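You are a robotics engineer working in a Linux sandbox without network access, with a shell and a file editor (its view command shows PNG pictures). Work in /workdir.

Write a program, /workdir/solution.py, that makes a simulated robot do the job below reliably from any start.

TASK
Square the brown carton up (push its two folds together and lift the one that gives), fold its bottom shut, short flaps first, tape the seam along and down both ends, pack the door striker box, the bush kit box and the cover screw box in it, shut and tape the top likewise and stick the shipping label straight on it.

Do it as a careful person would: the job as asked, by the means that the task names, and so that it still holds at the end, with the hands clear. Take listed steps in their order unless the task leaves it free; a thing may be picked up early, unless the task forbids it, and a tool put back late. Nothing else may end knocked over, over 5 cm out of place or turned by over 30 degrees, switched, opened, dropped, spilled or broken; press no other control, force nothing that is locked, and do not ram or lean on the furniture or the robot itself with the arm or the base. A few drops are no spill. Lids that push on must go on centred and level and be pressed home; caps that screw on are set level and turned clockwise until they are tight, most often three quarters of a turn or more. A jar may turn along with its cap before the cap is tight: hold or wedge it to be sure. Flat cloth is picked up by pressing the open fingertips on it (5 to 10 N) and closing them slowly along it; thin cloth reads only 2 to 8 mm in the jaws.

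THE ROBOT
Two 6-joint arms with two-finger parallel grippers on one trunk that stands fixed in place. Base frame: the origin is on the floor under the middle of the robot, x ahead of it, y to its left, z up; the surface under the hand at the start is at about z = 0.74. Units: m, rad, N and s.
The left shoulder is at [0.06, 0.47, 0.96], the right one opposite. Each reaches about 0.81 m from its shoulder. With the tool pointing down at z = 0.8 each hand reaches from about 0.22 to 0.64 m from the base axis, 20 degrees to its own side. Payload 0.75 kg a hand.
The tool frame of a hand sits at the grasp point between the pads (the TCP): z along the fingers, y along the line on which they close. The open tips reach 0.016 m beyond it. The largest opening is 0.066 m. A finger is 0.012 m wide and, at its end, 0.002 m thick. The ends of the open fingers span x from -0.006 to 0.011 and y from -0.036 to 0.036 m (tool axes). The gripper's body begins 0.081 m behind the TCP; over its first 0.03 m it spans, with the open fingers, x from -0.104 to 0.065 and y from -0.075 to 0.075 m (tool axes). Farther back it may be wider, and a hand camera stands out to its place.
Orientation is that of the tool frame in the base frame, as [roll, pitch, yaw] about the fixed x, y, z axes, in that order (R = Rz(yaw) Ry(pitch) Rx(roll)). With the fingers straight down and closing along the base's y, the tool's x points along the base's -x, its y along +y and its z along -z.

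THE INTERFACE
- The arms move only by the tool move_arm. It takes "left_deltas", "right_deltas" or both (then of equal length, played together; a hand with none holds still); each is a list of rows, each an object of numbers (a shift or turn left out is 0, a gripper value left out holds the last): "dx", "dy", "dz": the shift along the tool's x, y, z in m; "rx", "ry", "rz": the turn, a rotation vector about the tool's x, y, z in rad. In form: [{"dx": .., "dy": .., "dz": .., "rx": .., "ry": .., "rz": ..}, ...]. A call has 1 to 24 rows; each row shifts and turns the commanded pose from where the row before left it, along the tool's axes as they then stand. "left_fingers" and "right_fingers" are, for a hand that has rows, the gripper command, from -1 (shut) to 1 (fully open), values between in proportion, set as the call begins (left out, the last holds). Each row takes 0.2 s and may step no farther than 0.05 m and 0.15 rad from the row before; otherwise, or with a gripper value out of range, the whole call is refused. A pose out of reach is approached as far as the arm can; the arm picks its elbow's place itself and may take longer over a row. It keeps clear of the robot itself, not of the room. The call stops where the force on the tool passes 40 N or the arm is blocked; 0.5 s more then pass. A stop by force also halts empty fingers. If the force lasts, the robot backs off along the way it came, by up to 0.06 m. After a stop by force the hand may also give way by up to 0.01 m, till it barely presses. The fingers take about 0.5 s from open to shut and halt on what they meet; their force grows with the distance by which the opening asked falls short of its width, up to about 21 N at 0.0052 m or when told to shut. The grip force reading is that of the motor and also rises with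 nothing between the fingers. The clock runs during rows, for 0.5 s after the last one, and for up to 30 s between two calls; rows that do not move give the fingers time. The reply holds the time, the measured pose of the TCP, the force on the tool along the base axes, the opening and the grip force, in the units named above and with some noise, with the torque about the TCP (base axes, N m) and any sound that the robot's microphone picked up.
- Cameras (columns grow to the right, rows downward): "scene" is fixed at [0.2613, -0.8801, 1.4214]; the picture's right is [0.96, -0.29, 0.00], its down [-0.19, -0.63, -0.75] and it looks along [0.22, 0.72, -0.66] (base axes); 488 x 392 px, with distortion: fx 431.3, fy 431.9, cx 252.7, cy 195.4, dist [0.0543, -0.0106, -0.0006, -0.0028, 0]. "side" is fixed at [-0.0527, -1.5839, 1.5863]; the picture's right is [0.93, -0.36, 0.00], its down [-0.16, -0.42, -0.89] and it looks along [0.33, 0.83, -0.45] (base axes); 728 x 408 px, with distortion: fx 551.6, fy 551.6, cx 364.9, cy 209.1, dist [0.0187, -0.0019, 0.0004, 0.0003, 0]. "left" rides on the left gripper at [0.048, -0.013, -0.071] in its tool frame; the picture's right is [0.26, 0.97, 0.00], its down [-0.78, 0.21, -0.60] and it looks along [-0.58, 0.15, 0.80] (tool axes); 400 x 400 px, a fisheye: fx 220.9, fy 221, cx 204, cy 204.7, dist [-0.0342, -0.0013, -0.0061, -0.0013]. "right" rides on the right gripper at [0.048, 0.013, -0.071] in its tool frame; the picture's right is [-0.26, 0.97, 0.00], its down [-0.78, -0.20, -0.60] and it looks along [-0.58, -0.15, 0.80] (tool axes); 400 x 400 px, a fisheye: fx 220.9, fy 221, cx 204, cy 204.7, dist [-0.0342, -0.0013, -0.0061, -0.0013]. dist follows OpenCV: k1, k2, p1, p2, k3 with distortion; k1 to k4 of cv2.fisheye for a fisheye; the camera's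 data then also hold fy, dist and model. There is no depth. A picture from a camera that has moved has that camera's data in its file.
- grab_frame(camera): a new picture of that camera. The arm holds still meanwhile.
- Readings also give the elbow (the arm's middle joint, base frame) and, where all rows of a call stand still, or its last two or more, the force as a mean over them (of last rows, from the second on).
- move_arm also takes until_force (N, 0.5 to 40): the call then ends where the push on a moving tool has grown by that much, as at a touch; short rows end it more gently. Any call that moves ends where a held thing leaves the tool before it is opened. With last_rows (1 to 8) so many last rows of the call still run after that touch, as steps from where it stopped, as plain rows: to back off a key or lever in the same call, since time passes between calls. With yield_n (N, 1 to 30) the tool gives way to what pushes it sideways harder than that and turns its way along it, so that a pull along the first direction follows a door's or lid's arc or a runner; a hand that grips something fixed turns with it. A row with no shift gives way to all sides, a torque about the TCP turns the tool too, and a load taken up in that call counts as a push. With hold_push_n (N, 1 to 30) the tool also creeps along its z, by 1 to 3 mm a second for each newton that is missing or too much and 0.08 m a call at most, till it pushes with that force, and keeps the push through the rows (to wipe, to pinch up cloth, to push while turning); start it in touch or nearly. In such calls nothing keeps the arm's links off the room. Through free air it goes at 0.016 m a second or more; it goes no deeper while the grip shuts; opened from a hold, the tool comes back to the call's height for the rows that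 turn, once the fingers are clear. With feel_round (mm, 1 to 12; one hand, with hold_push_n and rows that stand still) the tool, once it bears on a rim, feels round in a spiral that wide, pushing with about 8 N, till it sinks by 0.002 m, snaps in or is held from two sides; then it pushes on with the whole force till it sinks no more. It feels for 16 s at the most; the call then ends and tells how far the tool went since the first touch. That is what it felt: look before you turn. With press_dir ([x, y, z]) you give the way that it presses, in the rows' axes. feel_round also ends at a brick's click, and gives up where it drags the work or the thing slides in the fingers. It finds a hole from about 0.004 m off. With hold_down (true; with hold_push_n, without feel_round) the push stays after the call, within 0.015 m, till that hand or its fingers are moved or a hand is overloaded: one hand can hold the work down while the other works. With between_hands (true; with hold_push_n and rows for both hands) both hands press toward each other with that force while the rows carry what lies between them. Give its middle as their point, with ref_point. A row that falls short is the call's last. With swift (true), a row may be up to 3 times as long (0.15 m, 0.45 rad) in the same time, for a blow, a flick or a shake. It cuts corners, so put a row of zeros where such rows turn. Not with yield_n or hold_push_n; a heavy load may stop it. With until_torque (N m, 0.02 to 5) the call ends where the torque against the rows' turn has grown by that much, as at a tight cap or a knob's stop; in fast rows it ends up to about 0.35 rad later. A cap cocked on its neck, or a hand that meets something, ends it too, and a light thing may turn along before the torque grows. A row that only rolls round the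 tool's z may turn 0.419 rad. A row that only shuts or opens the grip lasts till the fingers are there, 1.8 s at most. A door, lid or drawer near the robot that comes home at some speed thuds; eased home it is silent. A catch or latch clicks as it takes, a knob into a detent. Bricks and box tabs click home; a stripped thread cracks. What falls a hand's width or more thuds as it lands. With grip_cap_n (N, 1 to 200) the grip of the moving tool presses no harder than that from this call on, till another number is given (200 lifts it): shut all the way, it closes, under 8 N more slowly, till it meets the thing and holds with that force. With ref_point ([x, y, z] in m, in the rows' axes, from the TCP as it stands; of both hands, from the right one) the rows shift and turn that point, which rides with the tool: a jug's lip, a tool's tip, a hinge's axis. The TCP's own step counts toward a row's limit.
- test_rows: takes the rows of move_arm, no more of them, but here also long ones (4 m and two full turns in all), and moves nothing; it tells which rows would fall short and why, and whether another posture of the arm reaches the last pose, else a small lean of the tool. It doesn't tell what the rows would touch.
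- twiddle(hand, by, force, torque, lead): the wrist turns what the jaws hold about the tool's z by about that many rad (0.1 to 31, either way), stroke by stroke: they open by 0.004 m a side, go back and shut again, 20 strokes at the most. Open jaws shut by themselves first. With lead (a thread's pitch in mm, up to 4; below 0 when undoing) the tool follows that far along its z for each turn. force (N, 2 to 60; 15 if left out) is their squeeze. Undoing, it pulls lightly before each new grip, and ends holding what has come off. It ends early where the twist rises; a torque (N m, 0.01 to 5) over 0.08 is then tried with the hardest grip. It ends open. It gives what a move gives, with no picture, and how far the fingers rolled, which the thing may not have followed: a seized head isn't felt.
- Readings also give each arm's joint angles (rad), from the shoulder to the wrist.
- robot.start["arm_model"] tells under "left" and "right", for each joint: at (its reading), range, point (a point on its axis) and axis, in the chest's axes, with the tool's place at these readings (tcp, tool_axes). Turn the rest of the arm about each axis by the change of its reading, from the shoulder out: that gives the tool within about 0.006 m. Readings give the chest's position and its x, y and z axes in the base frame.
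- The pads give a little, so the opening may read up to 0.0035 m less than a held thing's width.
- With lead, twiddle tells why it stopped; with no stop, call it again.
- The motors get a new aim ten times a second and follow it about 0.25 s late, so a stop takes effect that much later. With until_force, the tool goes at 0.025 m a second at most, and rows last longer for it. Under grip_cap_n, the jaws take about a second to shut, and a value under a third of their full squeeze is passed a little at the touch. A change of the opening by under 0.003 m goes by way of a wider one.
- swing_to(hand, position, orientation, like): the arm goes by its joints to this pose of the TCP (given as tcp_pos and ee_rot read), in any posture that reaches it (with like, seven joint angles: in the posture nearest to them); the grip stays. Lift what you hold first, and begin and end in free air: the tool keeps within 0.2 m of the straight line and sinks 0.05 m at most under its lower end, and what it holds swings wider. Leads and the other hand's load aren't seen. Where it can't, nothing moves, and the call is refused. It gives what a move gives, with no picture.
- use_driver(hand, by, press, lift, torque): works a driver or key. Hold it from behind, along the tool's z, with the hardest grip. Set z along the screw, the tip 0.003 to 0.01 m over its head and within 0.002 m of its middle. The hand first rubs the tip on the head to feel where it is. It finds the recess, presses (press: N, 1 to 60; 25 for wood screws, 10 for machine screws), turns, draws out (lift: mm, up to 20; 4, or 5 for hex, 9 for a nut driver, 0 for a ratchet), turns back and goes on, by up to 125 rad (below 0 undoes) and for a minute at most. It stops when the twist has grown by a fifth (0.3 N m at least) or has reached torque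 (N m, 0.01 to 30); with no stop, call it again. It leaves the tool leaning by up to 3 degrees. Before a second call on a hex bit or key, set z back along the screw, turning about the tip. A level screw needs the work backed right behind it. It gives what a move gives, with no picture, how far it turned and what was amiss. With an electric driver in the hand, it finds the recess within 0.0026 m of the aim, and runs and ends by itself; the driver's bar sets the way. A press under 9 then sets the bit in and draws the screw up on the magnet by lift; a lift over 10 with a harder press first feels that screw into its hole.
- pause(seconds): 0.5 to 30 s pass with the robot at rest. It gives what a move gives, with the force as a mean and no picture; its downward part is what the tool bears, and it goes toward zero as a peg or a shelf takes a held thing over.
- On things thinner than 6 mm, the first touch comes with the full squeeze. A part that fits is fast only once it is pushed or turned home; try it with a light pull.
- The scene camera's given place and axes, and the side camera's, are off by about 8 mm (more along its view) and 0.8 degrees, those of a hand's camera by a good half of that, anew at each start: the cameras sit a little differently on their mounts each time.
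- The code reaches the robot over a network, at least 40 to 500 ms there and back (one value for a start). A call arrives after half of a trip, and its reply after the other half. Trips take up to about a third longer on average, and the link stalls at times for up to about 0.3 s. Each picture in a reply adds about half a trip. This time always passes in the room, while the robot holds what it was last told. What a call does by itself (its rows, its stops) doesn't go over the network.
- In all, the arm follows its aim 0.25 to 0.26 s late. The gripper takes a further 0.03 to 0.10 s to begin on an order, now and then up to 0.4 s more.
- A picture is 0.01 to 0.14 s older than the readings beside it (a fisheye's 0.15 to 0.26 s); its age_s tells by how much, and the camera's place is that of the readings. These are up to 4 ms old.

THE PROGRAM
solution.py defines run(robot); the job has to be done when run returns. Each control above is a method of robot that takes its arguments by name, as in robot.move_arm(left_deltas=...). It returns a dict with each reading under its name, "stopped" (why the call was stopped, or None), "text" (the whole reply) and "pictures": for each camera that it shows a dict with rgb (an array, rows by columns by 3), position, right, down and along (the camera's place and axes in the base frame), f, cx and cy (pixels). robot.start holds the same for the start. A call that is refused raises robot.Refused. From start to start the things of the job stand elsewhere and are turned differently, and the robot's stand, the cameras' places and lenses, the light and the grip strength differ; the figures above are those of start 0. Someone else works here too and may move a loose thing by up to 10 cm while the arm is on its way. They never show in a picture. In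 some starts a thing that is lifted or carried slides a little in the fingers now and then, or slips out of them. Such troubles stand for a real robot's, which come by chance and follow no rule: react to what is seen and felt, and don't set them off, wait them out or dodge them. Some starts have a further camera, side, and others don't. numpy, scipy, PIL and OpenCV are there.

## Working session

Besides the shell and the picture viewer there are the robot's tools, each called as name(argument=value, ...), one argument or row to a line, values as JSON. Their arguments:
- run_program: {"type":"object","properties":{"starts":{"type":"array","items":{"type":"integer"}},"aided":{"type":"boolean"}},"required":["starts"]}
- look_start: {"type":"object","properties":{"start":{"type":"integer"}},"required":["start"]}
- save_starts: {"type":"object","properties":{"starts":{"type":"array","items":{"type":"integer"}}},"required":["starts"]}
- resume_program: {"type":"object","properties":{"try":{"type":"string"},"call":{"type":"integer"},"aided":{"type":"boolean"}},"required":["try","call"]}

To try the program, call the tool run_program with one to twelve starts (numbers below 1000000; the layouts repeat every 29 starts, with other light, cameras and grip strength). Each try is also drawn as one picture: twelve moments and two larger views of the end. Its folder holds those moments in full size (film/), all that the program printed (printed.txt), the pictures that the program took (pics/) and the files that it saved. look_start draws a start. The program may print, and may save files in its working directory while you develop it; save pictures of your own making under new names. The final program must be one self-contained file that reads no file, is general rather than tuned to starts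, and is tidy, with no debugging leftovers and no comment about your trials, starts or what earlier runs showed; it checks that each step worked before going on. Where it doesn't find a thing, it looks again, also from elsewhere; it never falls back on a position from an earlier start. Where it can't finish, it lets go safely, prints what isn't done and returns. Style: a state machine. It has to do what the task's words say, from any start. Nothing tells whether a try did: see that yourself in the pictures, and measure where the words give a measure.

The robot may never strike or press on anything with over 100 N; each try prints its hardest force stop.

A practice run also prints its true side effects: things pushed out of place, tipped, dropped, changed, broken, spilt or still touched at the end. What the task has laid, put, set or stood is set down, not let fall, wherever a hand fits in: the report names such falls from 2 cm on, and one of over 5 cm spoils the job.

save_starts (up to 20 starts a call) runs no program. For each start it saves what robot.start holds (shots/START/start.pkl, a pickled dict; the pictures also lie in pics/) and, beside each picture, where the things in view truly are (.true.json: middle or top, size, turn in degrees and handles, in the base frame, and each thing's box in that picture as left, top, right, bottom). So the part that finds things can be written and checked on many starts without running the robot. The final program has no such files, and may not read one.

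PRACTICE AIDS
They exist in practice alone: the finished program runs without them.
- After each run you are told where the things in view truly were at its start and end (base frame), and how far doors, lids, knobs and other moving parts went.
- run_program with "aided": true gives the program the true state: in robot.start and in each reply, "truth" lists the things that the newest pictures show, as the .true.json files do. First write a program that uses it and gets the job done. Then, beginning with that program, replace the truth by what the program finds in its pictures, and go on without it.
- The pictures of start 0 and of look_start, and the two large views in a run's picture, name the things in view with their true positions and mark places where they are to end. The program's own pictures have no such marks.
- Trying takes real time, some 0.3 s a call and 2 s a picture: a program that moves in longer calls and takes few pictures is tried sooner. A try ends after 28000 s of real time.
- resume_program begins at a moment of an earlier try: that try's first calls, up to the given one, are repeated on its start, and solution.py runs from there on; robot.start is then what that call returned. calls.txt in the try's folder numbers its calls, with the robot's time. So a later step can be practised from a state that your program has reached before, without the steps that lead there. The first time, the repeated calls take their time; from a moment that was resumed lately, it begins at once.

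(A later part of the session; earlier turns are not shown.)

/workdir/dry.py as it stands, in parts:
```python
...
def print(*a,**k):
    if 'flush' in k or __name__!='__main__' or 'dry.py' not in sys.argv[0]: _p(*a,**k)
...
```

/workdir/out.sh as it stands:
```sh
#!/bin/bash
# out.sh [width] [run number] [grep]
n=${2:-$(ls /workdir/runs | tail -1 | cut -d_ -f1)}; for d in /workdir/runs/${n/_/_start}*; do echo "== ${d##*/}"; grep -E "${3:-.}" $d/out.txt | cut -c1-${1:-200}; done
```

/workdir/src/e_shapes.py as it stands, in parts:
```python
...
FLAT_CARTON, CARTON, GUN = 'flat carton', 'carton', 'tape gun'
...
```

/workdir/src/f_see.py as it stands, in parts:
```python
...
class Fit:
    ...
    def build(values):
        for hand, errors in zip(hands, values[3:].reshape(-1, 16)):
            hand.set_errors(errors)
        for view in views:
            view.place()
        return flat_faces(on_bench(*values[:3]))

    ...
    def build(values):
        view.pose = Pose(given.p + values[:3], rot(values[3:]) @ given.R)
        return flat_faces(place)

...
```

```bash
cd /workdir && cat src/h_poses.py
```

```text
# ---------------------------------------------------------------- where the hands go

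STATION = on_bench(0.375, -0.09, 30 * DEG)      # where both arms reach all of the seam
STANDING = on_bench(0.375, -0.09, 0)            # where the carton is first stood up
OUTER_LONG, MID_WIDE, FLOOR = HALF_LONG + CARD, HALF_WIDE + CARD / 2, 2 * CARD
SQUARING = ((2, 22), (6, 22), (10, 20), (15, 18), (22, 15), (30, 12), (45, 8), (60, 5), (72, 4))    # degrees, N
GUN_GRIP = Pose((-0.054, -0.018, -0.009), aim(180, 90))
GUN_BALLS = np.vstack([rod((-0.14, -0.018, 0), (-0.04, -0.018, 0), 0.018, 5), rod((0.036, 0.03, 0), (0.13, -0.04, 0), 0.029, 5)])
NEAR_TILT, FAR_TILT, ON_WALL = 45, -64, OUTER_LONG + 0.0115         # of the gun and its roller at the ends
FINGERTIPS = np.array([(0.0025 + x * (0.0085 + 0.29 * h), y * (0.002 + 0.46 * h), TIP[2] - h)
                       for h in np.linspace(0, 0.03, 31) for x in np.linspace(-1, 1, 17) for y in (-1, 1)])
LOW_AIMS = ((85, 0), (85, 90), (85, -90), (65, 90), (65, -90), (60, 0), (50, 90), (50, -90), (40, 0))     # dip, roll
FLAT_HALF = vec(HALF_LONG + HALF_WIDE, LONG_HINGE + FLAP, 0)


def own_end(hand, frame):
    """A carton's frame, turned so that y points to this hand's end."""
    return frame @ Pose(R=rz(0 if hand.side == LEFT else np.pi))


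def end_corner(dip):
    """The edge of the fingertips that leads when the hand dips."""
    return TIP + X * (-0.006 if dip > 0 else 0.011)


def nudging(point, inward, R):
    """Shut fingers, just clear of the bench, against a low edge at `point`; None if they would ride up on it."""
    skin = FINGERTIPS @ R.T
    height, lead = skin[:, 2] - skin[:, 2].min(), skin @ inward
    if lead[height < 0.008].max() - lead[height < 0.001].max() > 0.0065:
        return None
    side = np.cross(Z, inward)
    where = vec(point[0], point[1], BENCH + 0.0015)
    return Pose(where - inward * lead[height < 0.005].max() - side * (side @ R @ TIP) - Z * skin[:, 2].min(), R)


def edge_push(hand, places, spot, inward, dip, roll, force):
    """Fingers that come down beside a spot on the edge of a thing and go along with it through some places."""
    turned = [(place(spot), place.R @ inward) for place in places]
    poses = [nudging(point, way, aim(hand.heading(point), dip, roll)) for point, way in turned]
    if None in poses:
        return None
    before, after = poses[0] - turned[0][1] * 0.008, poses[-1] - turned[-1][1] * 0.006
    return [before + Z * 0.05, before, poses[0], *(pose.pushing(way * force) for pose, (_, way) in zip(poses, turned)),
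            poses[-1], after, after + Z * 0.07]


def fold_hold(hand, frame, opening, slant, force=0.0, out=0.0):
    """Shut fingers in the crease of one fold; `slant` is their angle to the long walls, in degrees."""
    corner = Y * HALF_LONG + vec(np.sin(opening * DEG), np.cos(opening * DEG), 0) * HALF_WIDE
    outward = unit(corner) * hand.sign
    R = axes(vec(-np.sin(slant * DEG), -hand.sign * np.cos(slant * DEG), 0), x=Z)
    pose = frame @ put(TIP + X * 0.0025, corner * hand.sign + outward * (0.002 + out), R)
    return pose.pushing(-force * frame.R @ outward)


def lying_hold(hand, place, opening, force=0.0, out=0.0):
    slant = 54 - 0.1 * opening if hand.side == LEFT else 68 - 0.55 * opening
    return fold_hold(hand, lying_frame(place, opening * DEG), opening, slant, force, out)


def standing_hold(hand, place, opening, force=0.0, out=0.0):
    """The carton stands bottom up; the line between the held folds keeps its direction as it opens."""
    def slope(a):
        return np.arctan2(HALF_WIDE * np.sin(a * DEG), HALF_LONG + HALF_WIDE * np.cos(a * DEG))

    turn = slope(90) - slope(opening)
    frame = place @ Pose(Z * BOTTOM_UP, rz(turn) @ rx(np.pi))
    return fold_hold(hand, frame, opening, (15 if hand.side == LEFT else 0) - hand.sign * turn / DEG, force, out)


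def standing_up(hand, flat, place):
    opening, force = SQUARING[-1]
    first = lying_frame(flat, opening * DEG)
    over, last = Pose(place(0, 0, 0.22), first.R), place @ Pose(Z * 0.2, rx(np.pi))
    lying, slant = lying_hold(hand, flat, opening, force), 20 if hand.side == LEFT else 10
    return [lying + Z * 0.1] + [fold_hold(hand, over.toward(last, s), 85, slant, force) for s in np.linspace(0, 1, 7)] \
        + [standing_hold(hand, place, 90, force)]


def clamp(hand, frame, force, dip, out=0.0):
    """Open fingers against a short wall; the frame is in the carton's middle."""
    s, edge = -hand.sign, end_corner(dip)
    pose = frame @ put(edge, (0, s * (OUTER_LONG + out), -edge[0]), aim(-90 * s, dip))
    return pose.pushing(-s * force * frame.R @ Y)


def clamped_way(hand, stages):
    """Comes down, clamps the carton, takes it through stages of (frame, force, dip) and leaves it."""
    (start, _, dip), (end, _, last_dip) = stages[0], stages[-1]
    return [clamp(hand, start, 0, dip, 0.05) + Z * 0.04, clamp(hand, start, 0, dip, 0.02), clamp(hand, start, 0, dip),
            *(clamp(hand, *stage) for stage in stages), clamp(hand, end, 0, last_dip),
            clamp(hand, end, 0, last_dip, 0.025), clamp(hand, end, 0, last_dip, 0.06) + Z * 0.05]


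def turning_over(hand, start, end, height):
    low, high = BOTTOM_UP - 0.012, UPRIGHT + 0.012
    turning = [(end @ Pose(Z * height, ry(-a * DEG)), 9, np.interp(a, (0, 150, 180), (25, -25, -45))) for a in range(0, 181, 15)]
    setting = [(end @ Pose(Z * (high + z), ry(np.pi)), force, -48) for z, force in ((0.012, 8), (0.002, 6))]
    return clamped_way(hand, [(start + Z * low, 9, 25), (start + Z * (low + 0.02), 9, 25), *turning, *setting])


def shifting(hand, start, end, middle, force):
    frames = [start.toward(end, s) + Z * (middle + 0.018) for s in np.linspace(0, 1, 5)]
    return clamped_way(hand, [(frame, force, 30) for frame in (frames[0] - Z * 0.008, *frames, frames[-1] - Z * 0.008)])


def short_flap(hand, top, angle, off=0.0):
    """Shut fingers on the outside of the short flap at this hand's end."""
    hinge = Pose((0, HALF_LONG, -0.005), rx(angle * DEG))
    dip = np.interp(angle, (0, 90, 135), (25, 48, 62))
    return own_end(hand, top) @ put(TIP, hinge(0, 0.007 + off, 0.06), aim(-90, dip, -45 * hand.sign))


def pinch(hand, top, angle, out=0.0):
    """Fingers on the end of a long flap: the far one for the left hand, the near one for the right."""
    hinge = own_end(hand, top) @ Pose((MID_WIDE, 0, -0.002), ry(-angle * DEG))
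    return hinge @ put(TIP, (0, 0.085 + out, 0.058), aim(-90, 1 + 4 * hand.sign))


def pinching(hand, top):
    return [pinch(hand, top, 0, 0.07) + Z * 0.02, pinch(hand, top, 0, 0.045), *(pinch(hand, top, a) for a in (0, 40, 80))]


def wedge(top, z):
    """Open fingers between the edges of the short flaps, to keep them down."""
    return top @ put(TIP, (-0.028, 0, z), aim(180, 96))


def seam_hold(top, angle, off=0.0, force=0.0):
    """One open finger of the left hand on the far flap; when that is shut, the other is on the near flap."""
    hinge = Pose((MID_WIDE, 0.07, -0.002), ry(-angle * DEG))
    pose = top @ put(TIP + Y * 0.034, hinge(0.002 + 0.005 * angle / 90 + off, 0, 0.044), aim(-90, 56))
    return pose.pushing(-force * top.R @ hinge.R @ X)


def side_hold(top):
    return top @ put(TIP, (0.055, 0.03, 0.001), aim(-150, 45))


def gun_on_seam(top, y, z, tilt):
    """The gun with its roller over the seam; `tilt` leans its nose from straight down toward +y."""
    return top @ put(ROLLER, (0, y, z), rx(tilt * DEG) @ axes(-X, x=-Z))


def tipped(lying, angle):
    """The gun on its way from lying on its side to standing on its roll."""
    R = lying.R @ ry(angle * DEG / 4) @ rx(-angle * DEG)
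    rim = HUB - Z * 0.024 + 0.053 * unit(vec(np.sin(angle * DEG / 4), np.sin(angle * DEG) + 1e-6, 0))
    gun = put(rim, lying(rim), R)
    feet = np.array([rim, (-0.04, 0.022, -GUN_HEIGHT), (0.05, 0.04, -GUN_HEIGHT), (0.15, -0.05, -GUN_HEIGHT)])
    return gun + Z * (BENCH - gun(feet)[:, 2].min())


def box_grip(size, way, dip, shift, skew=0):
    return Pose(R=rz(way * DEG)) @ put(TIP, (shift, 0, size[2] - 0.015), aim(skew, dip))


def aligned(grip):
    """A box turns square to the jaws as they shut on it."""
    return put(TIP, grip(TIP), rz(np.arctan(grip.R[0, 1] / grip.R[1, 1])) @ grip.R)


def packing_grips(size):
    """Grips with which the hand and its cameras fit between the upright flaps."""
    return [box_grip(size, way, 65, max(size[0] / 2 - 0.028, 0.005)) for way in (0, 180)]


def fetching_grips(size):
    end = size[0] / 2 - 0.018
    return [box_grip(size, way, dip, shift, skew) for way in (0, 180) for skew in (0, -15, 15)
            for dip, shift in ((80, 0), (80, -0.018), (80, 0.018), (60, 0), (60, -0.018), (45, -end), (30, -end))]


def slot(carton, size, grip, y):
    """Where the hand lets a box go: as low as the flaps' rim lets its housing come. At the ends it leans inward."""
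    tilt, forward = np.sign(y) * 19 * DEG, Pose(R=rz(0 if grip.R[0, 2] > 0 else np.pi)) @ grip
    lift = FLOOR + size[1] / 2 * abs(np.sin(tilt)) + 0.001
    pose = carton @ Pose((0.034 - forward(TIP)[0], y, lift), rx(tilt)) @ forward
    housing = pose([(-0.111, side, -0.093) for side in (-0.021, 0.021)])[:, 2].min()
    return pose + Z * max(0, BENCH + UPRIGHT + BOTTOM_UP - housing)


def label_grip(skew, roll):
    """Fingers on a corner of the label's free end, one above the other."""
    return put(TIP + X * 0.0025, LABEL_END + Y * 0.016, aim(skew, 0, roll))


def raised(label, tilt, lift=0.0, ahead=0.0):
    """The frame of a label whose free end is bent up and lifted."""
    return label @ put(LABEL_END, LABEL_END + (ahead, 0, lift), ry(tilt * DEG))


def peeling(feeder, grip, tilt):
    label = feeder + Z * FEEDER[2]
    pose, back = raised(label, tilt) @ grip, -(label @ grip).R[:, 2]
    return [pose + back * 0.05 + Z * 0.04, pose + back * 0.035, pose,
            *(raised(label, tilt + 5, *lift) @ grip for lift in ((0.03, 0.005), (0.06, 0.02), (0.11, 0.01)))]


def label_seat(top):
    """Where the label belongs: on the middle of the far top flap, along the carton."""
    return top @ Pose(X * 0.038, rz(-np.pi / 2))


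def laying(top, grip):
    low = raised(label_seat(top), 12, 0.016) @ grip
    return [low + Z * 0.06, low + Z * 0.025, low, low @ Pose(-Z * 0.045), low @ Pose(-Z * 0.07) + Z * 0.08]


def pat(top, x, z=0.0, force=0.0):
    return (label_seat(top) @ put(end_corner(60), (x, 0, z), aim(180, 60))).pushing(-force * Z)


def watching(top):
    """The right hand's way from where it sees the label to where it presses it."""
    return [label_seat(top) @ put(LENS[RIGHT].p, (0.15, 0, 0.2), aim(180, 58)), pat(top, 0.04, 0.03), pat(top, -0.045)]
```

```bash
cd /workdir && ./out.sh 150 085 | head -90; cat src/b_move.py; cat src/wrap.py
```

```text
== 085_start36
[15] exp #275 t484 r0
  #282 measure tape gun True (571,-546) 78 err (1,-3)-0.6
GRIP -0.045 -0.002
  #286 measure tape gun True (571,-547) 78 err (1,-4)-1.0
   in hand 0.86 [-0.2  2.1  2.2  1.1  1.2  0.3]
   grasp   (-66,-455,-149)  F(6,-4,-2) g21.9 
   in hand 0.99 [0.8 0.1 4.1 0.3 0.5 0.3]
   up      (-9,-190,-39) true(1,-195,-39) rot(1,1,0) F(-1,0,-7) g21.9 
near 62 75
   f2      (3,-124,-34) true(12,-130,-36) rot(1,1,0) F(-1,-1,-5) g21.9 
   roll    (0,-113,-6) true(11,-132,-9) rot(1,1,1) F(-3,0,-2) g21.9 
  #306 L858 r(575,-389,1013)e(4,1,0)F(1,0,-2)g21.9 heard: snap
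near 82 88
   f10     (-1,-114,-36) true(8,-131,-40) rot(0,0,1) F(3,-6,-9) g21.9 
   roll    (-2,-113,-4) true(6,-132,-6) rot(0,0,1) F(4,-6,-10) g21.9  rip
  #317 L858 r(575,-389,1013)e(0,1,3)F(1,-1,-1)g21.9 heard: rip, snap
far -64 8.5
   f4      (3,121,-9) true(10,91,11) rot(-1,0,7) F(3,5,-1) g23.1 
   roll    (11,105,-39) true(12,62,12) rot(-2,-1,17) F(1,2,7) g26.4  rip
far -74 10
   f2      (4,116,-12) true(11,83,11) rot(-1,1,7) F(5,7,0) g23.1 
   roll    (14,93,-41) true(19,53,12) rot(-1,1,16) F(1,1,6) g26.1 
  #336 L649 r(576,-390,1072)e(-22,39,2)F(-6,0,-4)g21.9 heard: snap
   in hand 0.74 [ 0.6  1.1  1.8 -3.9  3.1 -0. ]
  #345 measure tape gun True (571,-539) 75 err (1,-3)-0.5
GRIP -0.045 0.004
  #349 measure tape gun True (571,-539) 76 err (1,-3)-0.4
   in hand 0.91 [-0.9  1.   0.3  0.7  0.6 -0.4]
   grasp   (-64,-453,-149)  F(6,-5,-4) g21.9 
   in hand 0.99 [-0.4 -0.1  1.5  0.1  0.7 -0. ]
   up      (-4,-189,-40) true(1,-207,-39) rot(-1,-1,0) F(-1,0,-8) g21.9 
near 62 75
   f10     (-1,-113,-36) true(5,-132,-36) rot(1,0,0) F(0,-4,-4) g21.9 
   roll    (-1,-112,-6) true(6,-132,-7) rot(1,0,0) F(-4,-2,-3) g21.9  rip
  #373 L858 r(566,-393,1012)e(4,2,1)F(1,-1,-1)g21.9 heard: snap
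near 82 88
   f10     (-2,-112,-37) true(4,-132,-38) rot(0,0,0) F(1,-6,-8) g21.9 
   roll    (-2,-112,-5) true(5,-131,-7) rot(1,0,1) F(3,-5,-10) g21.9  rip
  #384 L858 r(566,-393,1012)e(0,3,2)F(0,0,-1)g21.9 heard: snap
far -64 8.5
   f2      (0,119,-11) true(9,124,-39) rot(1,1,-11) F(4,13,-6) g24.3 
   roll    (9,100,-46) true(19,123,-78) rot(1,1,-13) F(0,6,-2) g24.9  rip
  #393 L858 r(326,-9,1178)e(12,-7,-6)F(1,7,-4)g23.7 heard: snap
far -74 10
   f10     (5,116,-9) true(15,124,-34) rot(0,1,-9) F(5,10,-8) g23.7 
   roll    (6,116,-43) true(16,123,-68) rot(0,1,-9) F(-1,3,-1) g23.7 
   in hand 0.97 [4.6 0.3 0.9 0.  2.1 0.2]
  #415 measure tape gun True (568,-550) 78 err (1,-3)-0.2
GRIP -0.045 -0.007
  #419 measure tape gun True (568,-550) 78 err (1,-3)-0.4
   in hand 0.87 [-0.1 -0.  -1.4 -0.3 -0.3  0.5]
   grasp   (-63,-456,-150)  F(7,-6,-3) g21.9 
   in hand 1.0 [-0.4 -0.  -1.9  0.9 -0.7  0.5]
   up      (-3,-190,-41) true(-1,-195,-41) rot(-2,-1,0) F(-1,0,-8) g21.9 
near 62 75
   f2      (2,-124,-35) true(3,-130,-35) rot(-2,-1,0) F(4,-4,-8) g21.9 
   roll    (-1,-112,-3) true(-26,-131,-14) rot(-5,-10,3) F(-3,-2,-2) g22.5  rip
  #437 L858 r(570,-389,1012)e(0,1,2)F(1,-1,-1)g22.2 heard: snap
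near 82 88
   f10     (-2,-114,-37) true(-27,-131,-46) rot(-5,-10,3) F(3,-6,-9) g22.2 
   roll    (-2,-114,-4) true(-27,-131,-13) rot(-5,-10,3) F(3,-6,-10) g22.2 
far -64 8.5
   f10     (5,108,-12) true(-4,122,-40) rot(0,-4,-11) F(1,6,-5) g24.9 
   roll    (6,107,-46) true(-2,123,-75) rot(1,-5,-11) F(1,4,-2) g24.6 
  #460 L858 r(330,-5,1177)e(9,-2,-4)F(2,7,-4)g22.8 heard: snap
far -74 10
   f2      (-4,125,-30) true(3,126,-50) rot(0,1,-6) F(5,12,-6) g23.1 
   roll    (5,96,-67) true(8,124,-89) rot(1,-1,-7) F(-1,3,-2) g23.4 
  #468 L858 r(330,-5,1177)e(18,-6,-18)F(1,7,-4)g23.1 heard: snap
END t756 r336 left: 8

class Hand(Arm):
    """An arm in use: what it reads, where it is meant to be and what it was last told."""

    def __init__(self, side, reply):
        super().__init__(side)
        self.carry()
        self.trim = np.zeros(6)
        self.trail = np.zeros(6)
        self.push = np.zeros(3)
        self.read(reply)
        self.goal, self.told = self.q.copy(), self.reading

    def carry(self, held=np.zeros((0, 4)), load=(0.0, (0, 0, 0)), bears_at=TIP):
        """Sets what the hand holds: its shape, its load and the point with which it touches the work."""
        self.held, self.load, self.bears_at = held, load, bears_at

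    def read(self, reply):
        s = self.side
        self.reading = Pose(reply[s + '_tcp_pos'], Rotation.from_euler('xyz', reply[s + '_ee_rot']).as_matrix())
        q = np.delete(np.array(reply[s + '_joint angles'], float), 2)
        J = self.jacobian(q)[:3]
        self.q = q + J.T @ np.linalg.solve(J @ J.T + 0.01 * np.eye(3), self.reading.p - self.read_pose(q).p)
        self.gap = reply[s + '_finger_gap']
        self.force = np.array(reply[s + '_contact_force'], float)

    @property
    def at(self):
        return self.true_pose(self.q)

    @property
    def aim(self):
        return self.true_pose(self.goal).pushing(self.push)

    @property
    def busy(self):
        return len(self.held) > 0 or self.push.any()

    def command(self, q, push=np.zeros(3)):
        """The pose to ask for so that the joints, moving on from their last goal, come to rest at q."""
        self.trail = np.clip(self.trail + (q - self.goal) / 0.002, -1, 1)
        self.goal, self.push = q, push
        bearing = GIVE * (push @ self.jacobian(q, self.bears_at)[:3])
        return self.read_pose(q - self.sag(q, self.load) + bearing + STICTION * self.trail + self.trim)


class Body:
    """Moves the two hands along paths of true poses."""

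    def __init__(self, robot):
        self.robot = robot
        self.reply, self.heard = robot.start, ''
        self.hands = {side: Hand(side, robot.start) for side in HANDS}
        self.left, self.right = self.hands[LEFT], self.hands[RIGHT]

    def take(self, reply, moved):
        self.reply = reply
        self.heard += reply['text'].partition('heard:')[2].partition('\n')[0]
        for hand in self.hands.values():
            hand.read(reply)
        if reply['stopped']:
            for hand in moved:
                hand.goal, hand.trim, hand.trail = hand.q.copy(), np.zeros(6), np.zeros(6)
                hand.told = hand.command(hand.goal)

    def play(self, tracks, grips=None, **options):
        """Runs joint tracks ({hand: [(q, push), ...]}, of one length); False if the robot stopped on the way."""
        poses = {hand: [hand.told] + [hand.command(*step) for step in track] for hand, track in tracks.items()}
        rows = {hand: [] for hand in tracks}
        for i in range(1, len(next(iter(poses.values())))):
            parts = max(int(max(d / 0.049, a / 0.148)) + 1 for d, a in (p[i - 1].apart(p[i]) for p in poses.values()))
            for hand, p in poses.items():
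                for k in range(parts):
                    step = p[i - 1].toward(p[i], k / parts).inv @ p[i - 1].toward(p[i], (k + 1) / parts)
                    values = map(float, [*step.p, *rotvec(step.R)])
                    rows[hand].append(dict(zip(('dx', 'dy', 'dz', 'rx', 'ry', 'rz'), values)))
        for hand, gap in (grips or {}).items():
            options[hand.side + '_fingers'] = float(np.clip(gap / 0.033 - 1, -1, 1))
        for hand, p in poses.items():
            hand.told = p[-1]
        for i in range(0, len(next(iter(rows.values()))), 24):
            deltas = {hand.side + '_deltas': r[i:i + 24] for hand, r in rows.items()}
            self.take(self.robot.move_arm(**deltas, **options), tracks)
            if self.reply['stopped']:
                return False
        return True

    def tracks(self, paths, speed):
        """Joint tracks that follow straight lines through the given poses."""
        paths = {hand: [hand.aim] + (p if isinstance(p, list) else [p]) for hand, p in paths.items()}
        tracks = {hand: [(hand.goal, hand.push)] for hand in paths}
        for i in range(1, len(next(iter(paths.values())))):
            spans = [p[i - 1].apart(p[i]) for p in paths.values()]
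            count = max(int(max(d / (0.2 * speed), a / min(0.14, 1.6 * speed)) - 1e-6) + 1 for d, a in spans)
            for hand, p in paths.items():
                for k in range(count):
                    pose = p[i - 1].toward(p[i], (k + 1) / count)
                    q = hand.follow(pose, tracks[hand][-1][0], hand.bears_at)
                    if q is None:
                        raise Trouble(f'the {hand.side} hand cannot follow its path at {pose.p.round(3)}')
                    tracks[hand].append((q, pose.push))
        return {hand: track[1:] for hand, track in tracks.items()}

    def move(self, paths, speed=0.12, grips=None, **options):
        return self.play(self.tracks(paths, speed), grips, **options)

    def go(self, paths, speed=0.12, grips=None):
        """A move that must not be stopped."""
        if not self.move(paths, speed, grips):
            raise Trouble(f"a move was stopped: {self.reply['stopped']}")

    def grip(self, grips, rows=1, **options):
        return self.play({hand: [(hand.goal, hand.push)] * rows for hand in grips}, grips, **options)

    def wait(self, seconds):
        self.take(self.robot.pause(seconds=seconds), [])

    def settle(self, *hands):
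        """Takes out what is left of the servo error of hands that touch nothing."""
        for _ in range(2):
            off = [hand for hand in hands if hand.at.apart(hand.aim)[0] > 0.0015]
            if not off:
                break
            for hand in off:
                hand.trim += np.clip(hand.goal - hand.q, -0.02, 0.02)
            self.play({hand: [(hand.goal, hand.push)] for hand in off})



# ================= development wrapper =================
import pickle, time, sys, types, traceback, os, io
np.set_printoptions(linewidth=220, suppress=True)
class _Pk(pickle.Pickler):
    def persistent_id(s,o):
        if isinstance(o,type) and globals().get(o.__name__) is o and o.__module__==Pose.__module__: return o.__name__
class _Un(pickle.Unpickler):
    def persistent_load(s,n): return globals()[n]
class Proxy:
    def __init__(s,r): s.r=r; s.start=r.start; s.Refused=r.Refused; s.n=0; s.last=None; s.T={}; s.t0=time.time(); s.t=r.start['t']
    def __getattr__(s,k):
        def f(**a):
            if time.time()-s.t0>float(CFG.get('limit',1300)) and k not in('grab_frame','pause'): raise KeyboardInterrupt('DEV real-time limit')
            s.n+=1
            if int(CFG.get('skip',0)): CFG['skip']=int(CFG['skip'])-1; return s.start
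            try: s.last=getattr(s.r,k)(**a)
            except s.Refused as e: s.n-=1; k=='swing_to' or print('   REFUSED',k,str(e)[:150]); raise
            s.t=s.last.get('t',s.t)
            for t in s.last.get('truth') or []: s.T[t['name']]=t
            return s.last
        return f
def _tr(T):
    o=[]
    for t in sorted(T or [],key=lambda t:t['name']):
        n=t['name']
        if 'now' in t:
            if abs(t['now'])>=1 and n[-9:]!='back wall': o.append(''.join(w[0] for w in n.split()[2:])+'=%g'%t['now'])
        elif n=='brown carton': o.append(f"yaw{t['yaw']:g} tilt{t['tilt']}")
        elif n=='brown carton inside': o.append('in'+str(t.get('centre') or t.get('top')).replace(' ',''))
        elif 'tape' in n and 'gun' not in n: o.append(str({k:v for k,v in t.items() if k!='box'})[:200])
    return ' '.join(o)
def _i(v,k=1): return '('+','.join('%d'%round(x*k) for x in v)+')'
HANDLE_T=vec(-0.0934,-0.0170,0.0000)
class Dev(Job):
    def __init__(s,robot):
        super().__init__(Proxy(robot)); s.log=[]; s.t0=time.time(); s.name=''; s.k=0
    def take(s,reply,moved):
        aims={h:h.aim for h in moved}; gaps={h:h.gap for h in moved}
        super().take(reply,moved)
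        extra=[l[:160] for l in reply['text'].split('\n') if l and not l.startswith(('t:','left_','right_','chest','right joints','left joints','stops so far'))]
        if moved and s.name in CFG.get('v','') and not any(f.name in('travel','settle') for f in traceback.extract_stack()) or reply['stopped'] or any('heard' in l and l.replace('rip','').strip(' ,')!='heard:' or 'short' in l for l in extra):
            line=[f.lineno-LINE0 for f in traceback.extract_stack() if f.filename==Job.run.__code__.co_filename and LINE0<f.lineno<LINE1][-1:]
            print('  #%d L%s'%(s.robot.n,line[0] if line else ''),' '.join(h.side[0]+_i(aims[h].p,1e3)+'e'+_i(h.at.p-aims[h].p,1e3)+'F'+_i(h.force)+'g%.1f'%(h.gap*1e3) for h in moved),*extra)
    def picture(s,cam):
        v=super().picture(cam); s.logpic(cam,v.pose); return v
    def logpic(s,cam,pose=None):
        r=s.robot.last; pose=pose or s.right.at@s.right.lens
        s.log.append(dict(kind='pic',cam=cam,n=s.robot.n,state=s.name,pic=r['pictures'][cam],truth=r.get('truth'),q={k:h.q for k,h in s.hands.items()},errors={k:h.errors for k,h in s.hands.items()},gap={k:h.gap for k,h in s.hands.items()},mount=(pose.p,pose.R)))
    def snap(s,*cams):
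        for c in cams or ['scene']: s.picture(c)
        print('  #%d T'%s.robot.n,_tr(s.robot.last.get('truth')))
    def true_gun(s):
        t={t['name']:t for t in s.robot.last.get('truth') or []}.get('red tape gun')
        if not t: return None
        g=s.right.at@s.gun_grip.inv; c=vec(*t['centre'])
        def miss(v): R=rot(v)@g.R; return np.r_[(c+R@HANDLE_T-t['handles'][0])/.0005,(np.arccos(np.clip(R[2,2],-1,1))/DEG-t['tilt'])/.4,wrap(np.arctan2(R[1,0],R[0,0])-t['yaw']*DEG)/DEG/.4*np.hypot(*R[:2,0]),v/.1]
        return Pose(c,rot(least_squares(miss,np.zeros(3)).x)@g.R)
    def say(s,t,pic=True):
        o=''
        if pic:
            View(s.robot.grab_frame(camera=RIGHT)['pictures'][RIGHT]); s.logpic(RIGHT); g=s.true_gun(); i=s.robot.T.get('brown carton inside')
            if g:
                top=Pose((*(i.get('centre') or i['top'])[:2],s.top.p[2]),s.top.R); e=(s.right.at@s.gun_grip.inv).inv@g
                o='true'+_i(top.inv(g(ROLLER)),1e3)+' rot'+_i(rotvec(e.R)/DEG)
        print('   %-7s'%t,_i(s.roller_at(),1e3),o,'F'+_i(s.top.R.T@s.right.force),'g%.1f'%(s.right.gap*1e3),s.heard*(t=='roll'))
    nf=0
    def trouble(s):
        s.nf+=1; print('   at',type(sys.exc_info()[1]).__name__,[(f.name,f.lineno-LINE0) for f in traceback.extract_tb(sys.exc_info()[2])][1:4]); s.snap(*s.fixed,*HANDS); s.k+=1; s.save('trouble'); print('[%d] trouble #%d'%(s.k,s.robot.n))
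    def err(s,name):
        t=s.robot.T.get({FLAT_CARTON:'brown carton',GUN:'red tape gun','label':'shipping label'}.get(name,name)); p=s.places.get(name)
        if t and p is not None: return _i(p.p[:2]-t['centre'][:2],1e3)+'%.1f'%(wrap(p.yaw-(t['yaw']+90*(name=='label'))*DEG,np.pi*(1+(name in(FLAT_CARTON,GUN))))/DEG)
    def measure(s,name,views):
        ok=super().measure(name,views); p=s.places[name]; print('  #%d measure'%s.robot.n,name,ok,_i(p.p[:2],1e3),'%.0f'%(p.yaw/DEG),'err',s.err(name)); return ok
    def measure_carton(s,views,*a,**k):
        ok=super().measure_carton(views,*a,**k); p=s.places[CARTON]
        print('  #%d carton'%s.robot.n,ok,_i(p.p[:2],1e3),'%.1f'%(p.yaw/DEG),'op%.0f'%(s.opening/DEG),_i(s.flaps/DEG),'| T',_tr(s.robot.last.get('truth'))); return ok
    def learn_arms(s):
        super().learn_arms(); print('  learnt',s.err(FLAT_CARTON),*(_i(h.errors,1e3) for h in s.both))
    def save(s,name):
        d={k:v for k,v in s.__dict__.items() if k not in('robot','log','t0','reply')}
        with open('ck%02d.pkl'%s.k,'wb') as f: _Pk(f).dump((s.robot.n,name,d))
        pickle.dump(s.log,open('log.pkl','wb'))
    def step(s,state):
        s.k+=1; s.name=state.__name__; s.save(s.name)
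        print('[%d] %s #%d t%.0f r%.0f'%(s.k,s.name,s.robot.n,s.robot.t,time.time()-s.t0))
        if s.k>s.k0+1 and s.name in CFG.get('stop','').split(',') or s.nf>int(CFG.get('fails',0)): s.snap(*s.fixed); return None
        return super().step(state)
HOOK
def run(robot):
    o=sys.stdout; sys.stdout=open('out.txt','w',buffering=1); j=Dev(robot); state=None
    try:
        if robot.start['t']>0:
            n,name,d=_Un(open('/workdir/resume.pkl','rb')).load(); j.__dict__.update(d); j.robot.n=n; j.k-=1
            for h in j.both:
                if 'skip' not in CFG and norm(h.reading.p-robot.start[h.side+'_tcp_pos'])>0.004: raise Exception('STATE MISMATCH %s'%[_i(robot.start[h.side+'_tcp_pos']-h.reading.p,1e3) for h in j.both])
                h.read(robot.start)
            state=getattr(j,CFG.get('at',name))
        j.k0=j.k; j.nf=0; state=state or j.survey
        while state: state=j.step(state)
    except BaseException:
        print('\n'.join(l[:170] for l in traceback.format_exc(limit=-4).split('\n') if '^^' not in l)); j.snap(*j.fixed); j.k+=1; j.save('end'); print('[%d] end #%d'%(j.k,j.robot.n))
    finally:
        pickle.dump(j.log,open('log.pkl','wb')); print('END t%.0f r%.0f'%(j.robot.t,time.time()-j.t0),'left:',len(j.goals)); sys.stdout=o
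```

```bash
cd /workdir && export OMP_NUM_THREADS=1 OPENBLAS_NUM_THREADS=1; cat src/lab.py | head -60; sed -n 1,249p src/a_kin.py | grep -n "GIVE\|STICTION\|def " ; cat tlog.py
```

```text
# offline helper: everything in one namespace
import pickle,glob,json,sys,os,types
from PIL import Image
for _f in sorted(glob.glob('/workdir/src/[a-z]_*.py')): exec(compile(open(_f).read(),_f,'exec'))
np.set_printoptions(linewidth=200,suppress=True)
_m=types.ModuleType('devpose'); _m.Pose=Pose; sys.modules['devpose']=_m
def views(run,cams=None):
    out=[]
    for l in pickle.load(open(sorted(glob.glob('/workdir/runs/'+(run.replace('_','_start') if '_' in run and 'start' not in run else run+'*')))[0]+'/log.pkl','rb')):
        if l['kind']!='pic' or (cams and l['cam'] not in cams): continue
        hs={}
        for k in HANDS:
            if 'q' in l: h=Arm(k); h.set_errors(l['errors'][k]); h.q=l['q'][k]; h.gap=l['gap'][k]
            else: h=Hand(k,l['r'])
            hs[k]=h
        v=View(l['pic'],hs.get(l['cam']),np.vstack([arm_shape(h,h.q,h.gap) for h in hs.values()])); v.hands=hs; v.truth={t['name']:t for t in l.get('truth') or []}; v.cam=l['cam']; v.n=l.get('n'); v.pose=Pose(*l['mount']) if 'mount' in l else v.pose; v.log=l; out.append(v)
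    return out
def show(ims,cols,scale=1):
    ims=[cv2.resize(i if i.ndim==3 else np.dstack([i]*3),None,fx=scale,fy=scale,interpolation=cv2.INTER_AREA if scale<1 else cv2.INTER_CUBIC) for i in map(lambda i:np.clip(i,0,255).astype(np.uint8),ims)]
    H=max(i.shape[0] for i in ims); W=max(i.shape[1] for i in ims); M=np.zeros((H*-(-len(ims)//cols),W*cols,3),np.uint8)
    for n,i in enumerate(ims): M[n//cols*H:n//cols*H+i.shape[0],n%cols*W:n%cols*W+i.shape[1]]=i
    Image.fromarray(M).save('/workdir/v/m.png')
tip=vec(0,0,0.016); G=0.066
def gunR(h,n,phi):
    gz=-vec(np.cos(h*DEG),np.sin(h*DEG),0); t=-np.cross(gz,n)
    return axes(gz,x=np.cos(phi*DEG)*n+np.sin(phi*DEG)*t)
GH=Pose((-0.052,-0.017,-0.005),aim(0,56,0))
GUNS=np.vstack([rod((-0.14,-0.017,0),(-0.04,-0.017,0),0.019,5),[(0.031+0.026*np.cos(a),0.008+0.026*np.sin(a),0,0.031) for a in np.arange(8)*np.pi/4],[(0.1,-0.03,0,0.03),(0.135,-0.043,0.012,0.018),(0.135,-0.043,-0.012,0.018)]])
GC=Pose((-0.056,-0.017,-0.009),aim(180,90,0))
def wd(a,p): return norm(p.p-p.R[:,2]*HAND-a.shoulder)
def flap(out,hinge,a,r,off=0.002):
    a=a*DEG; return hinge+r*(Z*np.cos(a)-out*np.sin(a))+off*(out*np.cos(a)+Z*np.sin(a))
def trace(arm,poses,point=tip):
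    q,c=arm.entry(poses,point=point)
    if q is None: return None
    Q=[q]; lean=0
    for a,b in zip(poses,poses[1:]):
        n=int(max(a.apart(b)[0]/0.02,a.apart(b)[1]/0.1))+1
        for k in range(n):
            p=a.toward(b,(k+1)/n); q=arm.follow(p,q,point)
            if q is None: return None
            lean=max(lean,arm.true_pose(q).apart(p)[1])
        Q.append(q)
    return np.array(Q),lean/DEG
import time
TR=pickle.load(open('/workdir/truth.pkl','rb'))
def shot(s,cam='scene'):
    st=pickle.load(open(f'/workdir/shots/{s}/start.pkl','rb')); hs={h:Hand(h,st) for h in HANDS}
    if cam not in st['pictures']: return None
    return View(st['pictures'][cam],hs.get(cam),np.vstack([arm_shape(h,h.q,h.gap) for h in hs.values()]))
def draw(v,faces,im=None,col=(0,255,0),k=1):
    if im is None: im=cv2.resize(v.rgb,None,fx=k,fy=k,interpolation=cv2.INTER_CUBIC)
    w,n=outline(v,faces)
    for a in v.project(w@np.vstack(faces)): x,y=np.round((a+0.5)*k-0.5).astype(int); im[y,x]=col
    return im
def perr(p,t,period=np.pi,off=0):
    if p is None: return 'NONE'
    return '%d,%d,%d'%(*((p.p[:2]-t['centre'][:2])*1e3).round(),round(wrap(p.yaw-(t['yaw']+off)*DEG,period)/DEG))
23:def vec(*v):
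27:def first(items):
31:def norm(v):
35:def unit(v):
39:def wrap(a, period=2 * np.pi):
43:def rot(v):
47:def rotvec(R):
51:def rx(a):
56:def ry(a):
61:def rz(a):
66:def axes(z, x=None, y=None):
73:def aim(heading, dip, roll=0):
81:    def __init__(self, p=(0, 0, 0), R=None, push=(0, 0, 0)):
86:    def pushing(self, force=(0, 0, 0)):
90:    def __matmul__(self, other):
93:    def __call__(self, *points):
96:    def __add__(self, shift):
99:    def __sub__(self, shift):
103:    def inv(self):
107:    def yaw(self):
110:    def toward(self, other, share):
115:    def apart(self, other):
118:    def near(self, other, distance, degrees):
123:def put(point, where, R):
128:def on_bench(x, y, yaw):
138:GIVE = vec(10, 2.4, 2.4, 9, 8, 9) * 1e-3            # rad that a joint yields per N m
139:STICTION = vec(3.7, 11, 7.5, 3, 2, 4.5) * 1e-3      # rad that a moving joint trails by
148:    def __init__(self, side):
155:    def set_errors(self, e):
161:    def chain(self, q):
172:    def read_pose(self, q):
175:    def true_pose(self, q):
178:    def jacobian(self, q, point=(0, 0, 0)):
183:    def postures(self, pose):
196:    def solutions(self, pose):
201:    def stretch(self, pose):
205:    def heading(self, point):
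209:    def solve(self, pose, near=vec(0, 0, 1.5, 0, 1.5, 0)):
212:    def follow(self, pose, last, point):
221:        def miss(q):
230:    def rehearse(self, start, poses, point=TIP):
244:    def sag(self, q, load):
248:        return GIVE * (torque + vec(0, forearm + 3.97 * np.sin(q[1] + ELBOW_SET), forearm, 0, 0, 0))
#!/usr/bin/env python3
# tlog.py RUN_start : one compact line per taping attempt (true roller x,y,z; in-hand rot; gap)
import sys,re
for a in sys.argv[1:]:
    o=[]
    for l in open('/workdir/runs/%s/out.txt'%a.replace('_','_start')):
        m=re.match(r'   (\w+) +\((.*?)\) (?:true\((.*?)\) rot\((.*?)\))? F\(.*\) g([\d.]+) *(.*)',l)
        if m:
            t,b,tr,r,g,h=m.groups()
            if t=='grasp': o.append('\n%s g%s'%(a[4:],g)); continue
            o.append('%s[%s|%s|%s]%s'%({'roll':''}.get(t,t),tr or '~'+b,r or '',g,'r'*h.count('rip')+'S'*h.count('snap')))
        elif re.match(r'\w*(tape|gun)\w*: ',l): o.append('!!'+l.split(':')[0])
        elif re.match(r'\[\d+\] (turn_over|put_gun)',l): o.append('OK')
    print(' '.join(o)[1:])
```

```bash
cd /workdir && export OMP_NUM_THREADS=1 OPENBLAS_NUM_THREADS=1; python3 - <<'E'
import pickle,numpy as np
L=pickle.load(open('runs/085_start36/log.pkl','rb'))
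h=35*np.pi/180; R=np.array([[np.cos(h),np.sin(h)],[-np.sin(h),np.cos(h)]]); p0=None
for e in L:
    T={t['name']:t for t in e['truth'] or []}
    i=T.get('brown carton inside'); c=T.get('brown carton')
    if i:
        p=np.array((i.get('centre') or i['top']))
        if p0 is None:p0=p
        print(e['n'],e['cam'],(R@(p-p0)[:2]*1e3).round(0),p[2],c and (c['yaw'],c['tilt']))
    else: print(e['n'],'-')
E
```

```text
282 right [0. 0.] 0.911 (-58.0, 90)
286 right [0. 0.] 0.911 (-58.0, 90)
293 right [0. 0.] 0.911 (-58.0, 90)
297 right [0. 0.] 0.911 (-58.0, 90)
298 right [0. 0.] 0.911 (-58.0, 90)
303 right [0. 0.] 0.911 (-58.0, 90)
305 right [-0. 14.] 0.911 (-60.0, 90)
314 right [-0. 14.] 0.911 (-60.0, 90)
316 right [-0. 15.] 0.911 (-61.0, 90)
324 right [-0. 15.] 0.911 (-61.0, 90)
326 right [-0. 15.] 0.911 (-61.0, 90)
332 right [-0. 15.] 0.911 (-61.0, 90)
334 right [-0. 15.] 0.911 (-61.0, 90)
339 right [-0. 15.] 0.911 (-61.0, 90)
345 right [-0. 15.] 0.911 (-61.0, 90)
349 right [-0. 15.] 0.911 (-61.0, 90)
356 right [-0. 15.] 0.911 (-61.0, 90)
360 right [-0. 15.] 0.911 (-61.0, 90)
361 right [-0. 15.] 0.911 (-61.0, 90)
370 right [-0. 15.] 0.911 (-61.0, 90)
372 right [-0. 15.] 0.911 (-61.0, 90)
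381 right [-0. 15.] 0.911 (-61.0, 90)
383 right [-0. 15.] 0.911 (-61.0, 90)
390 right [-0. 15.] 0.911 (-61.0, 90)
392 right [-2.  3.] 0.911 (-58.0, 90)
402 right [-2.  3.] 0.911 (-58.0, 90)
404 right [-2.  3.] 0.911 (-58.0, 90)
409 right [-2.  3.] 0.911 (-58.0, 90)
415 right [-2.  3.] 0.911 (-58.0, 90)
419 right [-2.  3.] 0.911 (-58.0, 90)
425 right [-2.  3.] 0.911 (-58.0, 90)
429 right [-2.  3.] 0.911 (-58.0, 90)
430 right [-2.  3.] 0.911 (-58.0, 90)
434 right [-2.  3.] 0.911 (-58.0, 90)
436 right [-4.  9.] 0.911 (-62.0, 90)
444 right [-4.  9.] 0.911 (-62.0, 90)
446 right [-4.  9.] 0.911 (-62.0, 90)
457 right [-3.  7.] 0.911 (-62.0, 90)
459 right [-3.  7.] 0.911 (-62.0, 90)
465 right [-3.  6.] 0.911 (-61.0, 90)
467 right [ -3. -20.] 0.911 (-55.0, 90)
```

```bash
cd /workdir
cat src/g_look.py; grep -n "def gun_in_hand" -A48 src/f_see.py
```

```text
LOOKS = {GUN: ('red', lying_gun_faces), 'label': ('white', label_faces)}


class Lookout(Mover):
    """A body that looks for the things of the job and keeps track of where they are."""

    def __init__(self, robot):
        super().__init__(robot)
        self.fixed = [camera for camera in ('scene', 'side') if camera in robot.start['pictures']]
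        self.mounts, self.places, self.views = {}, {}, []
        self.sizes = {name: size for name, (_, size) in BOXES.items()}
        self.middle, self.opening, self.flaps = None, FLAT, np.zeros(4)

    def note(self, name, place):
        """Records where a thing stands; with None, that it is in the hands."""
        self.places[name] = place
        if place is None:
            self.room[name] = []
        else:
            self.room[name] = [Block(place, self.sizes[name])] if name in BOXES else bulk(name, place, self.height)

    @property
    def height(self):
        return 0 if self.middle is None else self.middle + LONG_HINGE + CARD / 2 + FLAP * max(np.cos(self.flaps).max(), 0)

    def picture(self, camera):
        if camera in HANDS:
            self.wait(0.5)
        robot_shape = np.vstack([self.shape(hand, hand.q) for hand in self.hands.values()])
        view = View(self.robot.grab_frame(camera=camera)['pictures'][camera], self.hands.get(camera), robot_shape)
        view.pose = self.mounts.get(camera, view.pose)
        return view

    def viewpoints(self, hand, target, distance, slope, but=(), heading=None):
        """Postures from which a hand's camera sees a point, the handiest first."""
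        home, options = hand.heading(target) if heading is None else heading, []
        free_sight = axes(vec(-0.22, -0.06 * hand.sign, 0.97), x=X).T
        for side, rise, roll, far in product((0, -30, 30, -60, 60), (0, -15, 15, -30, 30), (0, -45, 45, -100, 100), (1, 1.3)):
            sight = aim(home + side, slope + rise, roll)
            lens = target - sight[:, 2] * distance * far
            for q in hand.solutions(put(hand.lens.p, lens, sight @ free_sight)) if slope + rise >= 25 else []:
                options.append((abs(side) / 50 + abs(rise) / 12 + 3 * far + 0.5 * np.abs(q - hand.goal).sum(), q, lens))
        for _, q, lens in sorted(options, key=first):
            others = self.shape(self.other(hand)) if self.other(hand).busy else None
            if abs(q[4]) > 0.35 and self.clearance(hand, q, others) > self.margin + 0.01 \
                    and self.room.distance(rod(lens, target, 0, 12)[:-2], ('bench', 'unseen', *but)) > 0.005:
                yield q

    def look(self, hand, target, distance, slope, but=(), heading=None):
        q = next(self.viewpoints(hand, target, distance, slope, but, heading), None)
        if q is not None:
            self.travel({hand: q})
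        return self.picture(hand.side)

    def nearest_hand(self, point):
        return min(self.hands.values(), key=lambda hand: norm(point - hand.shoulder) + hand.busy)

    def stand_back(self):
        self.travel({hand: q for hand, q in self.rest.items() if not hand.busy})

    def sweep(self):
        """Pictures of the bench from one place after the other."""
        self.stand_back()
        yield from map(self.picture, self.fixed)
        for y, x in product((0.0, 0.25, -0.25, -0.55), (0.35, 0.58)):
            target = vec(x, y, BENCH)
            yield self.look(self.nearest_hand(target), target, 0.33, 55, but=self.room)

    def search(self, name, spot, first=()):
        """Finds a thing, looking again and from elsewhere if need be."""
        for view in chain(first, self.sweep()):
            place = spot(view)
            if place is not None:
                self.note(name, place)
                return place
        raise Trouble(f'the {name} is nowhere to be seen')

    def choose_rest(self, view):
        """Rest postures that hide least of the bench from a fixed camera."""
        bench = level_grid((0.27, -0.65), (0.7, 0.4), 0.04, BENCH).reshape(-1, 3)

        def seen(hand, q):
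            view.cover = balls(view.pose.inv, self.shape(hand, q))
            return view.shows(bench).mean() + 0.02 * q[0]

        for hand, rest in self.rest.items():
            self.rest[hand] = max((np.r_[a, rest[1:]] for a in (0.4, 0, -0.4, -0.8, -1.2)), key=lambda q: seen(hand, q))

    def spotter(self, name):
        if name in BOXES:
            return lambda view: spot_box(view, *BOXES[name], self.room.get(GUN, []))
        return {FLAT_CARTON: spot_flat, GUN: spot_gun, 'label': spot_label, 'leaflet': spot_leaflet}[name]

    def measure(self, name, views):
        """Fits a thing in close views, at its known place or else where it is spotted; True if it is there."""
        for guess in chain([self.places[name]], map(self.spotter(name), views)):
            if guess is None:
                continue
            if name in BOXES:
                colour, upright = BOXES[name]
                fits = [(*fit_place(views, colour, lambda p: cuboid(p, size), guess), size) for size in (upright, upright[[0, 2, 1]])]
                fit, place, size = fits[int(fits[1][0].share > fits[0][0].share + 0.15)]
            elif name == FLAT_CARTON:
                fit, place = fit_flat(views, guess)
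            else:
                fit, place = fit_place(views, *LOOKS[name], guess)
            if fit.share > 0.6 and fit.doubt[:2].max() < 0.004:
                if name in BOXES:
                    self.sizes[name] = size
                self.note(name, place)
                return True
        return False

    def sight(self, name):
        """Goes and measures where a thing lies."""
        for _ in range(3):
            if self.places.get(name) is not None:
                flat = name == FLAT_CARTON
                target = self.places[name](HALF_WIDE * flat, 0, FEEDER[2] if name == 'label' else 0.02)
                hands = self.hands.values() if flat else [self.nearest_hand(target)]
                distance = {FLAT_CARTON: 0.33, GUN: 0.27}.get(name, 0.2)
                if self.measure(name, [self.look(hand, target, distance, 60, but=[name]) for hand in hands]):
                    return self.places[name]
            self.search(name, self.spotter(name))
        raise Trouble(f'the {name} cannot be measured')

    def learn_arms(self):
        """Finds the errors of both arms from pictures of the flat carton."""
        place, views = self.places[FLAT_CARTON], []
        for hand in self.hands.values():
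            target = place(HALF_WIDE, 0, 0) - Y * hand.sign * 0.04
            postures = most_telling(hand, list(self.viewpoints(hand, target, 0.28, 65, but=[FLAT_CARTON])), 7)
            while postures:
                postures.sort(key=lambda q: -np.abs(q - hand.goal).sum())
                self.travel({hand: postures.pop()})
                views.append(self.picture(hand.side))
            self.travel({hand: self.rest[hand]})
        fit, place = calibrate(views, place, (45, 25, 12, 6, 3))
        fit, place = calibrate(views, right_way_round(views, place), (45, 25, 12, 6, 3, 3))
        if np.sort(fit.shares)[1] < 0.7:
            for hand in self.hands.values():
                hand.set_errors(np.zeros(16))
            raise Trouble('the pictures of the flat carton do not agree')
        self.note(FLAT_CARTON, place)

    def measure_carton(self, views, loose):
        """Fits the standing carton: its place, how square it is and, within `loose`, its upper flaps."""
        def faces(place, opening=self.opening, flaps=self.flaps):
            lower = np.full(4, 0 if self.middle > UPRIGHT else np.pi / 2)
            return carton_faces(place + Z * self.middle, opening, flaps, lower)

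        known = self.places[CARTON]
        spotted = (match(v, colour_mask(v, 'brown'), faces, known.p, 0.16, known.yaw + turns(-60, 61, 6), 0.005, 0.02)[1]
                   for v in views[::-1])
        for guess in chain([known], spotted):
            fit = Fit(views, 'brown', lambda v: faces(on_bench(*v[:3]), v[3], v[4:]),
                      np.r_[flat_values(guess), self.opening, self.flaps], [0.03, 0.03, 0.2, 0.15] + [loose] * 4,
                      (24, 12, 6, 3, 3))
            if fit.share > 0.6:
                self.opening, self.flaps = fit.values[3], fit.values[4:]
                self.note(CARTON, on_bench(*fit.values[:3]))
                return True
        return False

    def sight_carton(self, flaps, loose=0.05):
        """Goes and measures the standing carton, whose upper flaps should be at about these angles."""
        for slope in (45, 60):
            self.flaps = np.array(flaps) * DEG
            self.note(CARTON, self.places[CARTON])
            target = self.places[CARTON](0, 0, self.height / 2)
            self.views = [self.look(hand, target, 0.33, slope, but=[CARTON]) for hand in self.hands.values() if not hand.busy]
            self.views.append(self.picture('scene'))
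            if self.measure_carton(self.views, loose):
                return self.places[CARTON]
        raise Trouble('the carton does not stand as it should')
243:def gun_in_hand(view, grip):
244-    """The gun's frame in the hand that took the view, or None if it is not there."""
245-    def slipped(v):
246-        return grip.inv @ put(grip.p, grip.p + v[:3], rot(v[3:]))
247-
248-    view.cover, hand = view.cover[:0], view.hand.true_pose(view.q)
249-    fit = Fit([view], 'red', lambda v: gun_faces(hand @ slipped(v)), np.zeros(6), [0.004] * 3 + [0.1] * 3, (40, 24, 12, 6, 3, 3))
250-    print('   in hand', round(fit.share, 2), (fit.values * ([1e3] * 3 + [1 / DEG] * 3)).round(1))  # DEV
251-    return slipped(fit.values) if fit.share > 0.45 else None
252-
253-
254-ARM_SPREAD = vec(10, 10, 10, 40, 40, 40, 6, 6, 4, 8, 8, 4, 4, 4, 8, 8) * 1e-3
255-
256-
257-def calibrate(views, place, reaches):
258-    """Fits the errors of the arms that took the views, and the place of the flat carton that they show."""
259-    hands = list(dict.fromkeys(view.hand for view in views))
260-
261-    def build(values):
262-        for hand, errors in zip(hands, values[3:].reshape(-1, 16)):
263-            hand.set_errors(errors)
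264-        for view in views:
265-            view.place()
266-        return flat_faces(on_bench(*values[:3]))
267-
268-    fit = Fit(views, 'brown', build, np.r_[flat_values(place), np.zeros(16 * len(hands))],
269-              np.r_[0.02, 0.02, 0.03, np.tile(ARM_SPREAD, len(hands))], reaches)
270-    return fit, on_bench(*fit.values[:3])
271-
272-
273-def mounting(view, place):
274-    """Where a fixed camera truly is, from the flat carton at a known place."""
275-    given = view.pose
276-
277-    def build(values):
278-        view.pose = Pose(given.p + values[:3], rot(values[3:]) @ given.R)
279-        return flat_faces(place)
280-
281-    fit = Fit([view], 'brown', build, np.zeros(6), [0.01] * 3 + [0.015] * 3, (20, 8, 3, 3))
282-    return view.pose if fit.share > 0.5 else given
283-
284-
285-def most_telling(arm, postures, count):
286-    """The postures whose pictures pin down an arm's errors best."""
287-    probes = [Arm(arm.side) for _ in ARM_SPREAD]
288-    for probe, errors in zip(probes, np.diag(ARM_SPREAD)):
289-        probe.set_errors(errors)
290-    plain, gains = Arm(arm.side), []
291-    for q in postures:
```

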